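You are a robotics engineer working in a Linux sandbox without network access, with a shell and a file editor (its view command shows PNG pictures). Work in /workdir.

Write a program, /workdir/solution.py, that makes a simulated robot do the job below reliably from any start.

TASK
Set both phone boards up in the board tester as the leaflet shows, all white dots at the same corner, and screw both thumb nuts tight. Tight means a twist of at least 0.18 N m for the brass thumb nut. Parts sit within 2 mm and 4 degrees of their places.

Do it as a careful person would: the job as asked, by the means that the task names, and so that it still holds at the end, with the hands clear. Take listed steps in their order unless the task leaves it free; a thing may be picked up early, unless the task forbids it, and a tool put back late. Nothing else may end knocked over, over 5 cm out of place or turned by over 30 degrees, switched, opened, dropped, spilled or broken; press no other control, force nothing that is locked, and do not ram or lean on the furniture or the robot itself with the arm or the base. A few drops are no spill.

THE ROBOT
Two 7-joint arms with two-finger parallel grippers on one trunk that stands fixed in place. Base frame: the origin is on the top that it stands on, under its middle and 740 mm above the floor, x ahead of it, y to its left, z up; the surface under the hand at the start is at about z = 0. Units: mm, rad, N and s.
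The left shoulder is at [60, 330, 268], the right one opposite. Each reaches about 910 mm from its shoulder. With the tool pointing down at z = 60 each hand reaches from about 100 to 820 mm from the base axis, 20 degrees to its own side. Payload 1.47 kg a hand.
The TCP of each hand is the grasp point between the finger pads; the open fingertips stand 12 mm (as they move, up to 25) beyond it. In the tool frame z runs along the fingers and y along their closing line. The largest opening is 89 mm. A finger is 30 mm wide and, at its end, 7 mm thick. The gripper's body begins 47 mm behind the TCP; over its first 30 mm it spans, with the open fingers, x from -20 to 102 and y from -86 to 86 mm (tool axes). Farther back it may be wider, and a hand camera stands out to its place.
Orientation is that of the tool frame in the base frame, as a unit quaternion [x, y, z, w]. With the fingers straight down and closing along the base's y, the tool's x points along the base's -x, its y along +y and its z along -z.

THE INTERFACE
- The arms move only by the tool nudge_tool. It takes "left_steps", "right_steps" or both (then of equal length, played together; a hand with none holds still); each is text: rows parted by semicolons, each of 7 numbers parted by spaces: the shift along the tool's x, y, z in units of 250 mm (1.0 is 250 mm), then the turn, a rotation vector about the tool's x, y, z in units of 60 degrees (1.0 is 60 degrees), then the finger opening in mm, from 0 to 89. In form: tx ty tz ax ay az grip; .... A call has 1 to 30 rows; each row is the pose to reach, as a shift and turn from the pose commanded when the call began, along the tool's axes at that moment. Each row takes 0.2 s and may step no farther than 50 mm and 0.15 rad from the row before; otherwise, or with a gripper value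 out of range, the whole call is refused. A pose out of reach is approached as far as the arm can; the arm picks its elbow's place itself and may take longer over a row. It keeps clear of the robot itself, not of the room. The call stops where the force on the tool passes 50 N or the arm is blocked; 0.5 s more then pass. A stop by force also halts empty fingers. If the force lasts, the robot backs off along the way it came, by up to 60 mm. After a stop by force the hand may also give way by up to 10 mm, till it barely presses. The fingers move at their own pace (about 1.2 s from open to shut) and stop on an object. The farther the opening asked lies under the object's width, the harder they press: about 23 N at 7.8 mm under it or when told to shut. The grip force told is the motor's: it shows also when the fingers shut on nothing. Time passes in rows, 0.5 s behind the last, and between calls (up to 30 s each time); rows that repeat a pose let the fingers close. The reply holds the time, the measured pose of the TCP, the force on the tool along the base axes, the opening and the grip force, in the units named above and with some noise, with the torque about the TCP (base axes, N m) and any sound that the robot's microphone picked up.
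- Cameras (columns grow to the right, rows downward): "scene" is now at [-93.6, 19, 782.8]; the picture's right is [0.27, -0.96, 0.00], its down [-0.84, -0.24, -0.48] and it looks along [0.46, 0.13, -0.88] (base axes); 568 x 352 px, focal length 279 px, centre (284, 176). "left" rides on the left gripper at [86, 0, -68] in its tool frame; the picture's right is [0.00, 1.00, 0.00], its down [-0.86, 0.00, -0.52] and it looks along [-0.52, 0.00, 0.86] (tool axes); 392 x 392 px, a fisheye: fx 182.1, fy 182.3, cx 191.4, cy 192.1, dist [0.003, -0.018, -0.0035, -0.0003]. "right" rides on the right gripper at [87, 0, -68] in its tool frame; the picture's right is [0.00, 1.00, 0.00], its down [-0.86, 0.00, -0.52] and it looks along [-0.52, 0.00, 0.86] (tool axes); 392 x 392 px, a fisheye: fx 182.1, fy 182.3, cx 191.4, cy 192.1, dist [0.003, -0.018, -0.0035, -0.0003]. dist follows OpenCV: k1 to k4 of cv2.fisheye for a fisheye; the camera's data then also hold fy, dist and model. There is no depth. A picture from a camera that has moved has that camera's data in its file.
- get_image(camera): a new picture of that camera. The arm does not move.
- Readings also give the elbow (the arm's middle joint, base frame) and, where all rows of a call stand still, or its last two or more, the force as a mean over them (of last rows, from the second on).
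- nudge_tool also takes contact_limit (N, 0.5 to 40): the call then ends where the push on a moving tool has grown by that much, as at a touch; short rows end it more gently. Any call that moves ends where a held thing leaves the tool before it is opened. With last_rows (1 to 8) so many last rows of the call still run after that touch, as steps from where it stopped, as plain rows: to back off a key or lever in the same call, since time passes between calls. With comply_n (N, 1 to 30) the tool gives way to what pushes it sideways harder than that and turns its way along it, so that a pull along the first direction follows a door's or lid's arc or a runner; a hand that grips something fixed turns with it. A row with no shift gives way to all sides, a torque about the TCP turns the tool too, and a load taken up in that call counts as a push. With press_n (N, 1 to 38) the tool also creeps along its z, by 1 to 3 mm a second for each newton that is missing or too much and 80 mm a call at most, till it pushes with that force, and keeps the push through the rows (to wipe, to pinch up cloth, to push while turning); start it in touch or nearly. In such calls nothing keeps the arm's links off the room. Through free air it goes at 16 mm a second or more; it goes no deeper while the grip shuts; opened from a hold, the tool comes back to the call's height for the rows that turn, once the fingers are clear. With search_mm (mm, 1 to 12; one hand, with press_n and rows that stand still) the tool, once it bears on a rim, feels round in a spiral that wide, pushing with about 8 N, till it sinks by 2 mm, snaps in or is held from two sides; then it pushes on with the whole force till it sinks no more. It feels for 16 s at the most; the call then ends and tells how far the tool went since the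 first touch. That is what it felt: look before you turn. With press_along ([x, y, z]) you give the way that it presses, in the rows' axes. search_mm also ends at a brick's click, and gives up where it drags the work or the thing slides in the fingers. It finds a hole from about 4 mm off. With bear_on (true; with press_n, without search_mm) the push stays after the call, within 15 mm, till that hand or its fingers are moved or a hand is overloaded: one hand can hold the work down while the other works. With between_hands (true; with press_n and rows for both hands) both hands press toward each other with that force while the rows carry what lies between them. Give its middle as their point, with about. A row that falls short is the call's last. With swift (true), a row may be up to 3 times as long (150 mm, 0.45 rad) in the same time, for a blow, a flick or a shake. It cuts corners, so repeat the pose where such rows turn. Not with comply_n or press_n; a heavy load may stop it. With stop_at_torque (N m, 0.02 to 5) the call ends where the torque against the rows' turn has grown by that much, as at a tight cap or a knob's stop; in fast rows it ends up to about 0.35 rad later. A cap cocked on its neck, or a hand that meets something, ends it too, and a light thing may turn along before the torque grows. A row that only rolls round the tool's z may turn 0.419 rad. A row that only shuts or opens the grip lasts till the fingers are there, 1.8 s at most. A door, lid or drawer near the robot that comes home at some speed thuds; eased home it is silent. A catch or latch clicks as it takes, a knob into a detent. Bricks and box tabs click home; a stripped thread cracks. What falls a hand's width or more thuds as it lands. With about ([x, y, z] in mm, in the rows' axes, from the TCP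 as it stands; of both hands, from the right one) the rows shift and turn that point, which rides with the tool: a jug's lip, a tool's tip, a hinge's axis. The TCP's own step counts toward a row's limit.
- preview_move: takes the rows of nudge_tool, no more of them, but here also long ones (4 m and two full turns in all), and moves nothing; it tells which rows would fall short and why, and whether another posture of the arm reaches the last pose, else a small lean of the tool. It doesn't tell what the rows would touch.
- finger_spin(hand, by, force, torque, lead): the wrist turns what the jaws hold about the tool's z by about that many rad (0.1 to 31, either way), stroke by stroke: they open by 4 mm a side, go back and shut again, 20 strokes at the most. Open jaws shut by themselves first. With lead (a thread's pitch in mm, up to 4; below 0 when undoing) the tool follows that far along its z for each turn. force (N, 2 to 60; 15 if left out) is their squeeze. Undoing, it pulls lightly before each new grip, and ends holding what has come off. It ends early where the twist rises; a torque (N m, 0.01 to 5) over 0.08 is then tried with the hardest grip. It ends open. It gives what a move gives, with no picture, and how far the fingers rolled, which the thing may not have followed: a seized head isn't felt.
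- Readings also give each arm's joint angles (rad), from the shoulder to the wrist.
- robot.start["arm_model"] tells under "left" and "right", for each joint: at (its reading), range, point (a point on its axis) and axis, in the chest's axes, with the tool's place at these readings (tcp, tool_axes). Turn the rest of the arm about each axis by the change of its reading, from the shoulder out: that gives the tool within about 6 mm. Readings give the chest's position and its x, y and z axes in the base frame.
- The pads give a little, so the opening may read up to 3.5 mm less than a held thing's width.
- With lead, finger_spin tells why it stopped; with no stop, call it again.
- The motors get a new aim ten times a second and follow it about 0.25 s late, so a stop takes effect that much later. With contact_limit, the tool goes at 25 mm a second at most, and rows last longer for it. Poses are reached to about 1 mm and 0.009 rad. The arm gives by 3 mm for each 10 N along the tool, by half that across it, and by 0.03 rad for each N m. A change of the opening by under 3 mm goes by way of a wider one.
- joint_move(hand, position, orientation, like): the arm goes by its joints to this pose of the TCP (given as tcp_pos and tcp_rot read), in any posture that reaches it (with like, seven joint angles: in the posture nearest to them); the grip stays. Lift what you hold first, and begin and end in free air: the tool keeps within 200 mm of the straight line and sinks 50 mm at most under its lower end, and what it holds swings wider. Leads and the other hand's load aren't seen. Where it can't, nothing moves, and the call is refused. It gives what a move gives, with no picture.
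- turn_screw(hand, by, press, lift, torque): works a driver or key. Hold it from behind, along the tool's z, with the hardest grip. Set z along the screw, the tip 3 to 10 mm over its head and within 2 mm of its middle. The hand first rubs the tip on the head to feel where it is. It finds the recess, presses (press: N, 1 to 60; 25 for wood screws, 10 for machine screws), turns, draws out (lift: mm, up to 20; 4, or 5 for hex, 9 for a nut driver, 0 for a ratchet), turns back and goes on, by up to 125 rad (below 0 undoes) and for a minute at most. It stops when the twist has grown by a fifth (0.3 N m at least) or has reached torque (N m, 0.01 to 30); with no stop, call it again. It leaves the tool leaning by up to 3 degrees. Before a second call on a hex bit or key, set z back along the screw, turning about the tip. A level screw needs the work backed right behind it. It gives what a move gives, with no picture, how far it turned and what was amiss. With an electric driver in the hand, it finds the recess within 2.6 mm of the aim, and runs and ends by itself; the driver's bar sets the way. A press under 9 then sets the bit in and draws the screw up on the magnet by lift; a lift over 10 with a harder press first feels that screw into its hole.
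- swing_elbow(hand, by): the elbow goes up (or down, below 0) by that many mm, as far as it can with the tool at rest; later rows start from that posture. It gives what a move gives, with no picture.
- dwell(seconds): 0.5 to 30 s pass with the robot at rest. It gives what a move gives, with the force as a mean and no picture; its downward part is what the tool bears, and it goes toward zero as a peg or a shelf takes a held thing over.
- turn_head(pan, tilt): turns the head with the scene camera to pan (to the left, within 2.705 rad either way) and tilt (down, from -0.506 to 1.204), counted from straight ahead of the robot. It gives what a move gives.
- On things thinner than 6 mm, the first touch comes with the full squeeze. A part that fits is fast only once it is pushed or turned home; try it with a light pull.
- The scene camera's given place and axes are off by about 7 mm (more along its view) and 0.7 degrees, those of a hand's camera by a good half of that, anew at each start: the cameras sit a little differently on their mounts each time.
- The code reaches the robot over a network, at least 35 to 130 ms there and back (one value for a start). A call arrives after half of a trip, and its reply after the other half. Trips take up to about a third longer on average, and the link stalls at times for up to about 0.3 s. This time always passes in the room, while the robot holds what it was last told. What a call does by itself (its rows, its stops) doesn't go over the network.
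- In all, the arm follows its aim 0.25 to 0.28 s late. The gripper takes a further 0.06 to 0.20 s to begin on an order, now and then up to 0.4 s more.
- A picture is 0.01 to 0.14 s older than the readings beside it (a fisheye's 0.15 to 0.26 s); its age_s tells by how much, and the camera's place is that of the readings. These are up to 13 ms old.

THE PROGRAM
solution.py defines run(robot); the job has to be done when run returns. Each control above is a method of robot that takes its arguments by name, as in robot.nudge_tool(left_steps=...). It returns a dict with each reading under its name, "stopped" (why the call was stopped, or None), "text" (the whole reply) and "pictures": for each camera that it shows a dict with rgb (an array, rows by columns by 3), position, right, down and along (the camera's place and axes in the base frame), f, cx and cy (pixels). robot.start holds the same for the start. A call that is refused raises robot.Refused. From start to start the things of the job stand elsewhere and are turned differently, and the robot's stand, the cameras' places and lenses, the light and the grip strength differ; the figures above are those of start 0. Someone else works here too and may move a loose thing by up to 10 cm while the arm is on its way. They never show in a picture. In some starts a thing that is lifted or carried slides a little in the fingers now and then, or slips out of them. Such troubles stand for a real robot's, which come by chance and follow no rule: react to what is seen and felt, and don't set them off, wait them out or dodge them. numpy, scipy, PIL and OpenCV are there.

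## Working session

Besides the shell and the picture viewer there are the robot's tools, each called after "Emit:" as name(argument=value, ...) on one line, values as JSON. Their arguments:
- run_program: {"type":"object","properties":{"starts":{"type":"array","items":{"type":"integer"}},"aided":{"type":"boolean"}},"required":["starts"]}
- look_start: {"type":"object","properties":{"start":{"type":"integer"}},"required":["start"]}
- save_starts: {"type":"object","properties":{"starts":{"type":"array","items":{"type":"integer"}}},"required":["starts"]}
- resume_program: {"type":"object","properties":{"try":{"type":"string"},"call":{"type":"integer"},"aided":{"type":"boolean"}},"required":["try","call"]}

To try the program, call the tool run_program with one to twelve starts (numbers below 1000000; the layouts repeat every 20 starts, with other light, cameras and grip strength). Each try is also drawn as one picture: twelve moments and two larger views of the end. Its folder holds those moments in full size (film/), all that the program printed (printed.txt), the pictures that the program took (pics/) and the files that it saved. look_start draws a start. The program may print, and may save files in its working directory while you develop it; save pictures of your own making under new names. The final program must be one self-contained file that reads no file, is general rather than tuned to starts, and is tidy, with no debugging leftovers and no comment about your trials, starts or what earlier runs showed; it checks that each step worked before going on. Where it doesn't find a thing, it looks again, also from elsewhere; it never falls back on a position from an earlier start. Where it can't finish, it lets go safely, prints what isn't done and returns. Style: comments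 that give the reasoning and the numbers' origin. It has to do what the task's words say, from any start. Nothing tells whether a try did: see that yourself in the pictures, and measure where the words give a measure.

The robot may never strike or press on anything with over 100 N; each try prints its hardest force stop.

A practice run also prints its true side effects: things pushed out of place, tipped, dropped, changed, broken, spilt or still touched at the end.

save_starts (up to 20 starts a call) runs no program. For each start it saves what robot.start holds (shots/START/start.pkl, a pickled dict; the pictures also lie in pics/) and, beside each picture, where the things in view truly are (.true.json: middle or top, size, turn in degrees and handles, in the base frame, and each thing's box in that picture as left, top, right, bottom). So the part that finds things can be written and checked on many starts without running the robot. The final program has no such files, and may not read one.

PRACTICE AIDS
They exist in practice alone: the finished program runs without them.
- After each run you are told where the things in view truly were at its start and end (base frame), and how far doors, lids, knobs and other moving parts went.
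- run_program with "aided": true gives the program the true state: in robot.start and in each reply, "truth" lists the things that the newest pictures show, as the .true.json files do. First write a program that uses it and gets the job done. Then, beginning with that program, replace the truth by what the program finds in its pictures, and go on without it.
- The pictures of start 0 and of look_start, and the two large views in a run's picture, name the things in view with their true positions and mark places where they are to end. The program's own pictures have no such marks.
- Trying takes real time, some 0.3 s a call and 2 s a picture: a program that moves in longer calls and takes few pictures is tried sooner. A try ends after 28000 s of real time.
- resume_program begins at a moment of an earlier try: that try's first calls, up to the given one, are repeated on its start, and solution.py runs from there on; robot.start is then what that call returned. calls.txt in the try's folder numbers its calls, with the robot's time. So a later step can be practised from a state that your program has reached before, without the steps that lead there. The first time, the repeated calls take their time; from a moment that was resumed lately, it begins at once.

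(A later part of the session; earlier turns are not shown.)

View /workdir/tmp/a.png

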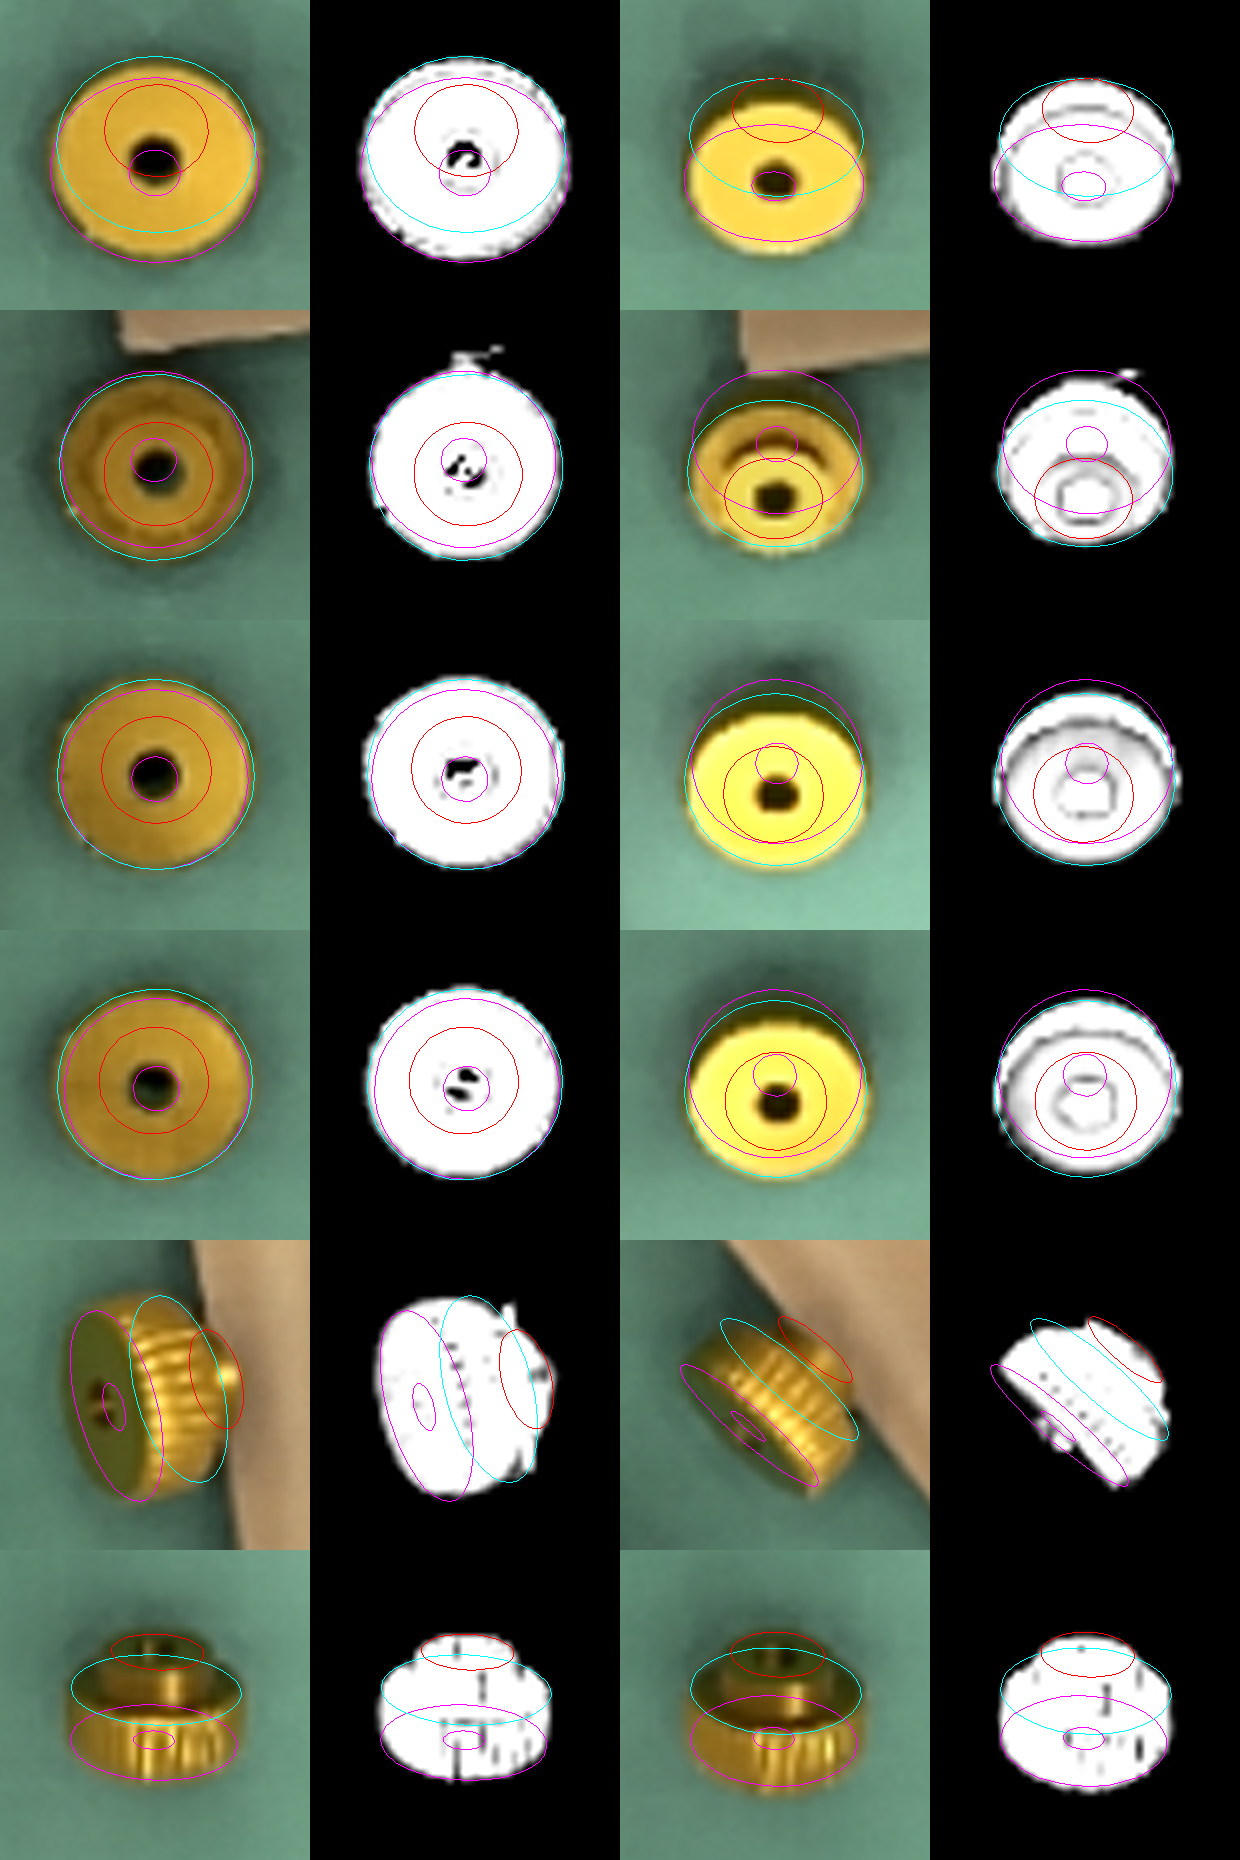

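```bash
cd /workdir && ls && wc -l src/* && cat build.sh
```

```text
__pycache__
body.py
build.sh
lib0.py
pics
runs
shots
solution.py
src
start0
tmp
  226 src/a_head.py
  385 src/b_vision.py
  181 src/c_arm.py
  657 src/d_job.py
  107 src/dev.py
 1556 total
#!/bin/sh
# ./build.sh [dev [experiment.py]]
cd /workdir
cat src/a_head.py src/b_vision.py src/c_arm.py src/d_job.py > solution.py
[ "$1" = dev ] && cat src/dev.py >> solution.py
[ -n "$2" ] && cat "$2" >> solution.py
python3 -m py_compile solution.py && echo built
```

```bash
cd /workdir && cat src/a_head.py && sed -n 1,330p src/b_vision.py
```

```text
"""Set both phone boards up in the board tester and screw its two thumb nuts tight.

The leaflet's order is: black locating plate, green signal board, orange pin plate, blue
logic board, red pressure plate, two brass nuts. All white dots lie at one corner and the
boards' narrow tabs point away from it.

Things are found by colour in the hand cameras' pictures and then measured by fitting their
edges. Each part is looked at again just before it is taken, in the hand just before it is
set down, and in its place afterwards; a part that is not where it belongs is taken again.

Units are mm, rad and N. A pose is a 4 x 4 matrix in the base frame.
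"""
from dataclasses import dataclass

import cv2
import numpy as np
from scipy.ndimage import gaussian_filter1d, map_coordinates
from scipy.optimize import least_squares
from scipy.spatial.transform import Rotation

UP = np.array([0.0, 0.0, 1.0])
inv = np.linalg.inv
norm = np.linalg.norm
rad = np.radians


class Setback(Exception):
    """A step did not work out; a fresh look and another attempt may mend it."""


class Unfinished(Exception):
    """The job cannot go on."""


# ---------------------------------------------------------------------------- geometry

def wrap(angle):
    return (angle + np.pi) % (2 * np.pi) - np.pi


def pose(place=(0, 0, 0), turn=(0, 0, 0)):
    """The pose with this position and rotation vector."""
    result = np.eye(4)
    result[:3, :3] = Rotation.from_rotvec(np.array(turn, float)).as_matrix()
    result[:3, 3] = place
    return result


def level(place, yaw):
    return pose(place, (0, 0, yaw))


def shifted(frame, by):
    return pose(by) @ frame


def at_height(frame, z):
    return shifted(frame, (0, 0, z - frame[2, 3]))


def apply(frame, points):
    return np.asarray(points, float) @ frame[:3, :3].T + frame[:3, 3]


def turn_of(frame):
    return Rotation.from_matrix(frame[:3, :3]).as_rotvec()


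def yaw_of(frame):
    return np.arctan2(frame[1, 0], frame[0, 0])


def tilt_of(frame):
    return np.arccos(np.clip(frame[2, 2], -1, 1))


def apart(a, b):
    """The horizontal distance of two poses."""
    return norm(a[:2, 3] - b[:2, 3])


def close(a, b, distance, angle):
    step = inv(a) @ b
    return norm(step[:3, 3]) < distance and norm(turn_of(step)) < angle


def turn_between(a, b):
    """The shortest rotation vector that takes unit vector a to b."""
    axis = np.cross(a, b)
    if norm(axis) < 1e-9:
        return np.zeros(3) if a @ b > 0 else np.array([np.pi, 0, 0])
    return axis / norm(axis) * np.arctan2(norm(axis), a @ b)


FLIP = pose(turn=(np.pi, 0, 0))


def tool_pose(place, yaw, lean=(0, 0, 0)):
    """Fingers down, camera side toward yaw, then leant by a rotation vector in tool axes."""
    return level(place, yaw) @ FLIP @ pose(turn=lean)


def yaw_and_lean(tool):
    lean = turn_between(-UP, tool[:3, 2])
    upright = pose(turn=-lean) @ tool
    return yaw_of(upright), upright[:3, :3].T @ lean


# ---------------------------------------------------------------------------- the things
# A part's frame lies in the middle of its underside, z up, with the white dot toward
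# (-x, -y). The sizes were measured in calibrated close-ups and by touch.

def box(x0, x1, y0, y1):
    return np.array([(x0, y0), (x1, y0), (x1, y1), (x0, y1)], float)


def disc(x, y, radius, count=16):
    angle = np.arange(count) * 2 * np.pi / count
    return np.c_[x + radius * np.cos(angle), y + radius * np.sin(angle)]


def edge_points(polygon, top, depth, spacing, inset=0.0):
    """Rows of (x, y, z, outward normal x, y, depth of the side face below that edge)."""
    rows = []
    for a, b in zip(polygon, np.roll(polygon, -1, axis=0)):
        length = norm(b - a)
        way = (b - a) / length
        count = max(1, round((length - 2 * inset) / spacing))
        for s in inset + (np.arange(count) + 0.5) / count * (length - 2 * inset):
            rows.append([*(a + way * s), top, way[1], -way[0], depth])
    return np.array(rows)


def ring_points(x, y, radius, top, depth=0.0, count=10):
    normals = disc(0, 0, 1, count)
    return np.c_[normals * radius + (x, y), np.full(count, top), normals, np.full(count, depth)]


@dataclass(eq=False)
class Shape:
    name: str
    colour: str
    outline: np.ndarray     # counter-clockwise
    top: float              # height of the main upper face
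    edges: np.ndarray       # see edge_points
    patches: list           # (colour, polygon) painted over the main colour
    seat: float = 0.0       # height of the underside in the finished stack
    dot: tuple = None

    @property
    def width(self):
        return np.ptp(self.outline[:, 1])


POST_X = 48.0
POST_TOP = 58.0
BASE_TOP = 20.0
DOT_RADIUS = 3.5


def plate(name, colour, width, top, seat, patches=()):
    outline = box(-60, 60, -width / 2, width / 2)
    dot = (-54.2, 6 - width / 2)
    edges = [edge_points(outline, top, top, 3.5, inset=4), ring_points(*dot, DOT_RADIUS, top),
             ring_points(POST_X, 0, 3.4, top), ring_points(-POST_X, 0, 3.4, top)]
    edges += [edge_points(polygon, top, 0, 3.5, inset=1) for _, polygon in patches]
    return Shape(name, colour, outline, top, np.vstack(edges), list(patches), seat, dot)


def board(name, colour, seat, chips):
    """A 1.2 mm board with chips 1.5 high. These end only 1 mm from its long sides, where
    the two edges would blur into one, so those stretches are left out."""
    outline = np.array([(-31, -13), (31, -13), (31, 3), (19, 3), (19, 13), (-31, 13)], float)
    rim, edges, patches = edge_points(outline, 1.2, 1.2, 1.5, inset=1), [], []
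    for chip_colour, x0, x1 in chips:
        rim = rim[(rim[:, 0] < x0 - 1.5) | (rim[:, 0] > x1 + 1.5)]
        patches.append((chip_colour, box(x0, x1, -12, 12)))
        points = edge_points(patches[-1][1], 2.7, 1.5, 2, inset=1.5)
        edges.append(points[np.abs(points[:, 3]) > 0.5])
    return Shape(name, colour, outline, 1.2, np.vstack([rim, *edges]), patches, seat)


# The base's rounded rim shows as an edge 1 mm under its top.
BASE = Shape("tester base", "grey", box(-75, 75, -45, 45), BASE_TOP,
             np.vstack([edge_points(box(-74.85, 74.85, -44.85, 44.85), 19, 19, 4, inset=2),
                        ring_points(-66.8, -36.2, DOT_RADIUS, BASE_TOP)]),
             [(None, box(-64, 64, -30, 30))], dot=(-66.8, -36.2))
LOCATING = plate("locating plate", "black", 52, 6.0, 20.0)
SIGNAL = board("signal board", "green", 26.0, [("grey", -22, -6.1), ("grey", 0.1, 12)])
PIN = plate("pin plate", "orange", 44, 6.0, 29.0)
LOGIC = board("logic board", "blue", 35.0, [("copper", -20, -8.1), ("black", -3, 11)])
PRESSURE = plate("pressure plate", "red", 40, 8.0, 38.0, [(None, box(-14, 14, -7, 7))])
STACK = [LOCATING, SIGNAL, PIN, LOGIC, PRESSURE]
BOARDS = [SIGNAL, LOGIC]

# The nut is a knurled head on a narrower hub.
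NUT_RADIUS, NUT_HEIGHT, HUB_RADIUS, HUB_HEIGHT, BORE_RADIUS = 13.0, 15.0, 6.0, 6.0, 3.2
HEAD_MIDDLE = (HUB_HEIGHT + NUT_HEIGHT) / 2
NUT = Shape("thumb nut", "brass", disc(0, 0, NUT_RADIUS), NUT_HEIGHT,
            np.vstack([ring_points(0, 0, NUT_RADIUS, NUT_HEIGHT, NUT_HEIGHT - HUB_HEIGHT, 40),
                       ring_points(0, 0, BORE_RADIUS, NUT_HEIGHT, count=12)]),
            [(None, disc(0, 0, 4))], seat=46.0)

# The leaflet is a sheet 420 wide that leans back by 1 in 2 up to a height of 265.
LEAFLET_HALF, LEAFLET_SLOPE, LEAFLET_TOP = 210.0, 0.5, 265.0


def fingertip(opening):
    """How far the fingertips stand beyond the TCP. They swing on 55 mm links; the formula
    fits touches on the table at openings from 15 to 89 within 0.3 mm."""
    return 25.5 - 55 + np.sqrt(55 ** 2 - (opening / 2 - 8.5) ** 2)


def finger_corners(opening, side):
    """Corners, in the tool frame, of a hull round one finger and its links."""
    tip, pad = fingertip(opening), opening / 2
    section = [(pad, tip), (pad + 8, tip), (pad + 14, tip - 35), (pad + 42, -47), (pad, -47)]
    return np.array([(x, side * y, z) for x in (-15, 15) for y, z in section])


def hand_corners(opening):
    """Corners of the fingers, the gripper's body and the camera."""
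    body = [(x, y, z) for x in (-38, 38) for y in (-65, 65) for z in (-47, -250)]
    camera = [(102, y, z) for y in (-25, 25) for z in (-47, -95)]
    return np.vstack([finger_corners(opening, 1), finger_corners(opening, -1), body, camera])


# ---------------------------------------------------------------------------- pictures
# Pictures are balanced so that the table mat has this colour; grey things then come out
# neutral whatever the light and the camera's cast.
MAT = np.array([107.5, 152.4, 127.5])
# Per colour: share of red, share of green, spread of those, range of brightness (mat = 1).
COLOURS = {
    "mat": (0.277, 0.393, 0.022, 0.3, 2.0),
    "wood": (0.405, 0.343, 0.022, 0.4, 2.5),
    "grey": (0.333, 0.333, 0.025, 0.8, 9.0),
    "black": (0.325, 0.328, 0.030, 0.2, 0.85),
    "orange": (0.560, 0.310, 0.045, 0.4, 2.5),
    "red": (0.690, 0.170, 0.075, 0.3, 2.5),
    "blue": (0.190, 0.270, 0.070, 0.3, 2.0),
    "green": (0.260, 0.440, 0.050, 0.25, 1.4),
    "copper": (0.450, 0.310, 0.035, 0.7, 3.0),
    "brass": (0.500, 0.390, 0.050, 0.15, 3.0),
}


def likeness(image, colour):
    """From 0 to 1: how much each pixel of a balanced image looks like that colour."""
    red, green, spread, darkest, brightest = COLOURS[colour]
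    total = image.sum(-1) + 1e-3
    off = np.hypot(image[..., 0] / total - red, image[..., 1] / total - green) / spread
    bright = total / MAT.sum()
    gate = np.clip(np.minimum(bright / darkest - 1, 1 - bright / brightest) * 5 + 0.5, 0, 1)
    return (gate / (1 + (off / 1.5) ** 4)).astype(np.float32)


def balanced(rgb):
    """The white gripper body, always at the picture's foot, gives a first balance that is
    good enough to pick out the mat; the mat then sets colour and brightness."""
    image = rgb.astype(np.float32)
    rows, columns = image.shape[:2]
    body = image[int(0.86 * rows):int(0.94 * rows), int(0.4 * columns):int(0.6 * columns)]
    rough = image / np.median(body.reshape(-1, 3), axis=0)
    red, green, blue = np.moveaxis(rough, -1, 0)
    mat = (green > 1.2 * red) & (green > 1.07 * blue) & (green < 1.4 * blue) & (green > 0.25)
    if mat.sum() < 500:
        return (rough * 225).astype(np.float32)
    return (image / np.median(image[mat], axis=0) * MAT).astype(np.float32)


def camera_pose(picture):
    axes = np.array([picture["right"], picture["down"], picture["along"]]).T
    return pose(picture["position"], Rotation.from_matrix(axes).as_rotvec())


class View:
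    """A hand camera's picture with what is needed to measure in it."""

    def __init__(self, picture, mount, correction, opening):
        self.lens = picture
        self.image = balanced(picture["rgb"])
        self.given = camera_pose(picture)
        self.tool = self.given @ inv(mount)
        self.opening = opening
        self.correct(correction)

    def correct(self, correction):
        """Set the camera's true pose, and mask what the hand itself hides."""
        self.camera = self.given @ correction
        rows, columns = self.image.shape[:2]
        v, u = np.mgrid[:rows, :columns]
        # The image circle ends 195 px from the centre, the gripper's body begins 115 px
        # below it.
        u, v = (u - self.lens["cx"]) / self.lens["f"], (v - self.lens["cy"]) / self.lens["f"]
        self.free = ((np.hypot(u, v) < 1.02) & (v < 0.6)).astype(np.uint8)
        for side in (1, -1):
            self.hide(apply(self.tool, finger_corners(self.opening, side)))

    def hide(self, corners):
        hull = cv2.convexHull(np.round(self.project(corners)).astype(np.int32))
        cv2.fillConvexPoly(self.free, hull, 0)
        cv2.polylines(self.free, [hull], True, 0, 4)

    def project(self, points, camera=None):
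        """Pixels of points in the base frame, by OpenCV's fisheye model."""
        camera = self.camera if camera is None else camera
        local = (points - camera[:3, 3]) @ camera[:3, :3]
        radius = np.hypot(local[..., 0], local[..., 1]) + 1e-9
        angle = np.minimum(np.arctan2(radius, local[..., 2]), 1.5)
        bent = angle * np.polyval([*self.lens["dist"][::-1], 1], angle ** 2) / radius
        return np.stack([self.lens["cx"] + self.lens["f"] * bent * local[..., 0],
                         self.lens["cy"] + self.lens["fy"] * bent * local[..., 1]], -1)

    def shows(self, pixels):
        return map_coordinates(self.free, [pixels[..., 1], pixels[..., 0]], order=0) > 0

    def colours(self, pixels):
        where = [pixels[..., 1], pixels[..., 0]]
        return np.stack([map_coordinates(self.image[..., c], where, order=1, mode="nearest")
                         for c in range(3)], -1)

    def plan(self, area, z, grain):
        """The plane at height z as a map (rows along y, columns along x): each cell's
        place, its colour, and whether the picture shows it."""
        x, y = np.meshgrid(np.arange(area[0], area[1], grain), np.arange(area[2], area[3], grain))
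        places = np.stack([x, y, np.full(x.shape, float(z))], -1)
        pixels = self.project(places).astype(np.float32)
        image = cv2.remap(self.image, pixels, None, cv2.INTER_LINEAR)
        return places, image, cv2.remap(self.free, pixels, None, cv2.INTER_NEAREST) > 0


# ---------------------------------------------------------------------------- finding

def stencil(polygon, yaw, reach, grain):
    """A turned polygon as a mask of 2 * reach + 1 cells a side."""
    mask = np.zeros((2 * reach + 1, 2 * reach + 1), np.uint8)
    corners = (polygon @ level((0, 0, 0), yaw)[:2, :2].T / grain + reach) * 16
    cv2.fillPoly(mask, [np.round(corners).astype(np.int32)], 1, shift=4)
    return mask


def mean_under(field, mask):
    return cv2.filter2D(field, -1, mask.astype(np.float32) / max(mask.sum(), 1),
                        borderType=cv2.BORDER_CONSTANT)


def template_score(fields, shape, yaw, grain):
    """For each cell, how well the shape fits there at this yaw: the share of its face in the
    right colours, less that of a border (3 to 9 mm out, clear of the blur) in them."""
    reach = int((norm(shape.outline, axis=1).max() + 13) / grain) + 1
    face = stencil(shape.outline, yaw, reach, grain)
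    away = cv2.distanceTransform(1 - face, cv2.DIST_L2, 3) * grain
    border = (away > 3) & (away <= 9)
    regions = {}
    for colour, polygon in shape.patches:
        patch = stencil(polygon, yaw, reach, grain)
        face = face * (1 - patch)
        if colour:
            regions[colour] = regions.get(colour, 0) | patch
    regions[shape.colour] = face
    shares = [mean_under(fields[colour], mask).clip(0) for colour, mask in regions.items()]
    # The ground may well share one colour with a board, but not all of them.
    spill = np.min([mean_under(fields[colour], border) for colour in regions], axis=0)
    return np.prod(shares, axis=0) ** (1 / min(len(shares), 2)) - len(shares) * spill


def spot(view, shape, area, z, allowed):
    """Search a view for a shape whose top lies near height z. Returns (score, pose) for the
    best few places; allowed(places) tells where the shape may be."""
    grain = 2.0 if area[1] - area[0] < 300 or shape.width < 30 else 3.0
    places, image, seen = view.plan(area, z, grain)
    names = {shape.colour} | {colour for colour, _ in shape.patches if colour}
    # What is hidden counts a little as any colour: a part may lie half behind a finger.
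    fields = {name: np.where(seen, likeness(image, name), np.float32(0.3)) for name in names}
    length = norm(shape.outline, axis=1).max()
    step = rad(4 if length > 50 else 7.5)
    yaws = [0.0] if shape is NUT else np.arange(0, np.pi if shape.dot else 2 * np.pi, step)
    best, best_yaw = np.zeros(seen.shape), np.zeros(seen.shape)
    for yaw in yaws:
        score = template_score(fields, shape, yaw, grain)
        best_yaw[score > best] = yaw
        best = np.maximum(best, score)
    best *= allowed(places) & seen
    found = []
    while len(found) < 4 and best.max() > 0.1:
        cell = np.unravel_index(np.argmax(best), best.shape)
        found.append((float(best[cell]), level(places[cell] - shape.top * UP, best_yaw[cell])))
        best[norm(places - places[cell], axis=2) < 1.5 * length] = 0
    return found


def dot_contrast(view, shape, where):
    """How much brighter the dot's place is than its surround (0 if hidden)."""
    def brightness(radius):
        ring = np.c_[disc(*shape.dot, radius, 8), np.full(8, shape.top)]
        pixels = view.project(apply(where, ring))
        return np.median(view.colours(pixels).min(-1)) if view.shows(pixels).all() else np.nan
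    return float(np.nan_to_num(1 - brightness(5.2) / (brightness(1.5) + 1e-3)))


def find_leaflet(view):
    """(score, pose) of the middle of the leaflet's foot, x pointing into the leaflet: a
    straight edge with mat before it, paper behind it and mat again past its ends."""
    grain = 4.0
    places, image, seen = view.plan((300, 800, -500, 750), 0, grain)
    mat, paper = likeness(image, "mat") * seen, likeness(image, "grey") * seen
    reach = int((LEAFLET_HALF + 60) / grain)
    best = (0.0, None)
    for yaw in rad(np.arange(-24, 25, 1.5)):
        def mean(field, *limits):
            return mean_under(field, stencil(box(*limits), yaw, reach, grain))
        half = LEAFLET_HALF
        score = (mean(paper, 2, 16, -half, half) - mean(paper, -16, -2, -half, half)
                 - mean(mat, 2, 100, -half, half)
                 - 0.25 * mean(paper, 2, 16, half, half + 40)
                 - 0.25 * mean(paper, 2, 16, -half - 40, -half))
        cell = np.unravel_index(np.argmax(score), score.shape)
        if score[cell] > best[0]:
            best = (float(score[cell]), level(places[cell], yaw))
    return best


# ---------------------------------------------------------------------------- measuring

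def find_edges(view, shape, where, reach):
    """Look for each of the shape's edges within reach pixels of where it is expected.
    Returns the model points that should show, where each was seen, the direction in which
    that tells something, and whether a clear edge was there."""
    points, depth = shape.edges[:, :3], shape.edges[:, 5]
    normals = np.c_[shape.edges[:, 3:5], np.zeros(len(points))]
    eye = apply(inv(where), view.camera[:3, 3]) - points
    side = depth * (eye * normals).sum(1) / eye[:, 2]   # the side face's width as seen
    usable = (side < 0.4) | (side > 5)      # a narrow glimpse of it blurs into the edge
    pixels = view.project(apply(where, points))
    along = view.project(apply(where, points + 0.1 * np.cross(UP, normals))) - pixels
    across = along[:, ::-1] * (1, -1) / (norm(along, axis=1)[:, None] + 1e-9)
    offsets = np.arange(-reach - 2, reach + 2.01, 0.25)
    lines = pixels[:, None] + across[:, None] * offsets[:, None]
    usable &= view.shows(pixels)
    slope = norm(gaussian_filter1d(view.colours(lines), 2.0, axis=1, order=1), axis=2) * 4
    slope *= view.shows(lines)
    peak = np.zeros(slope.shape, bool)
    peak[:, 1:-1] = (slope[:, 1:-1] >= slope[:, :-2]) & (slope[:, 1:-1] > slope[:, 2:])
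    merit = slope * peak * np.exp(-0.5 * (offsets / reach) ** 2) * (np.abs(offsets) <= reach)
    best = np.clip(np.argmax(merit, axis=1), 1, len(offsets) - 2)
    before, top, after = (slope[np.arange(len(best)), best + k] for k in (-1, 0, 1))
    offset = offsets[best] + 0.125 * (before - after) / np.minimum(before - 2 * top + after, -1e-6)
    clear = merit.max(1) > 7    # the pictures' grain gives slopes of about 3 a pixel
    seen = pixels + across * np.clip(offset, -reach, reach)[:, None]
    return points[usable], seen[usable], across[usable], clear[usable]


@dataclass
class Fit:
    where: np.ndarray
    quality: float          # share of the expected edge points seen within 0.7 px
    count: int              # number of those points
    correction: np.ndarray  # further correction of the camera's pose

    @property
    def good(self):
        return self.quality > 0.6 and self.count > 20


# How far a fit may leave its starting pose, as standard deviations of x, y, z and the turns.
FLAT = (30, 30, 0.01, 1e-4, 1e-4, 0.5)
ANY_HEIGHT = (30, 30, 10, 1e-4, 1e-4, 0.5)
# The camera sees a held thing at 45 degrees and cannot well tell its height from its x, so
# the height stays as measured before the grasp.
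IN_HAND = (5, 2, 0.1, 0.003, 0.002, 0.02)
SLID = (3, 1, 1.5, 0.03, 0.1, 0.02)
ON_POST = (0.4, 0.4, 10, 1e-4, 1e-4, 1e-4)
ANY_POSE = (30, 30, 10, 0.2, 0.2, 0.5)
# The task puts the hand cameras' mounting error at a good half of 7 mm and 0.7 degrees.
MOUNT_SPREAD = (4, 4, 4, 0.01, 0.01, 0.01)


def fit_edges(views, shape, start, spread, reaches=(4, 2.5, 1.5, 1.5), calibrate=False):
    """Move the shape (and, to calibrate, the camera on its mount) till its edges lie on
    those in the views."""
    spread = np.array([*spread, *(MOUNT_SPREAD if calibrate else ())], float)
    cameras = [view.camera for view in views]

    def unpack(x):
        x = x * spread
        return start @ pose(x[:3], x[3:6]), pose(x[6:9], x[9:]) if calibrate else np.eye(4)

    def misses(x):
        where, correction = unpack(x)
        return np.concatenate([
            ((view.project(apply(where, points), camera @ correction) - seen) * across).sum(1)
            for view, camera, (points, seen, across, _) in zip(views, cameras, edges)])

    x = np.zeros(len(spread))
    for reach in reaches:
        where, correction = unpack(x)
        edges = []
        for view, camera in zip(views, cameras):
            view.camera = camera @ correction
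            edges.append(find_edges(view, shape, where, reach))
            view.camera = camera
        clear = np.concatenate([item[3] for item in edges])
        if clear.sum() < 8:
            return Fit(start, 0.0, 0, np.eye(4))
        # Neighbouring points err alike, so the prior counts as if a point were good to 0.6 px.
        x = least_squares(lambda x: np.r_[misses(x)[clear], 0.6 * x], x, x_scale="jac",
                          loss="cauchy", f_scale=reach / 3.5, max_nfev=15).x
    hits = clear & (np.abs(misses(x)) < 0.7)
    where, correction = unpack(x)
    return Fit(where, float(hits.mean()), int(hits.sum()), correction)


def best_fit(view, shape, starts, spread):
    return max((fit_edges([view], shape, start, spread, (4, 2.5, 1.5)) for start in starts),
               key=lambda fit: fit.count)


def measure(view, shape, rough):
    """The best fit near a rough pose: lying flat if that fits, else leaning on something.
    The dot, or a board's own pattern, tells which way round a part lies."""
    along = [rough @ pose((x, 0, 0)) for x in (0, -3, 3)]
    fit = best_fit(view, shape, along, ANY_HEIGHT)
    if fit.quality < 0.8 and shape in STACK:
        leans = [fit.where @ pose(turn=(x, y, 0)) for x in (-0.25, 0, 0.25) for y in (-0.2, 0, 0.2)]
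        leaning = best_fit(view, shape, leans, ANY_POSE)
        fit = leaning if leaning.count > 1.15 * fit.count else fit
    if shape.dot:
        options = (fit.where, fit.where @ level((0, 0, 0), np.pi))
        contrasts = [dot_contrast(view, shape, option) for option in options]
        if abs(contrasts[0] - contrasts[1]) < 0.08:
            return Fit(fit.where, 0.0, 0, np.eye(4))
        spread = ANY_POSE if tilt_of(fit.where) > 0.01 else ANY_HEIGHT
        fit = fit_edges([view], shape, options[np.argmax(contrasts)], spread, (2, 1.5))
    return fit


def measure_held(view, shape, expected):
    """The fit of a part in the hand, which may have slid or swung between the pads. A fit
    over 10 mm away has taken one chip's edge for the next one's."""
    def slid(x, z=0, swing=0):
        return view.tool @ pose((x, 0, z), (0, swing, 0)) @ inv(view.tool) @ expected

    fit = best_fit(view, shape, [slid(x) for x in (0, -2, 2)], IN_HAND)
    if fit.quality < 0.85:
        for start in [slid(x, z, swing) for x in (-7, -3.5, 0, 3.5, 7) for z in (0, 3)
                      for swing in (-0.15, 0, 0.15)]:
            other = fit_edges([view], shape, start, SLID, (3, 2, 1.5))
            near = norm(other.where[:3, 3] - expected[:3, 3]) < 10
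            if near and other.quality > 0.8 and other.count > 1.05 * fit.count:
                fit = other
    return fit


def nut_patch(view, near):
    """The pixels round a nut near this point, with how surely each shows brass and how
    surely the bore. Lit or shaded, brass has a blue share under 0.16; wood has 0.25."""
```

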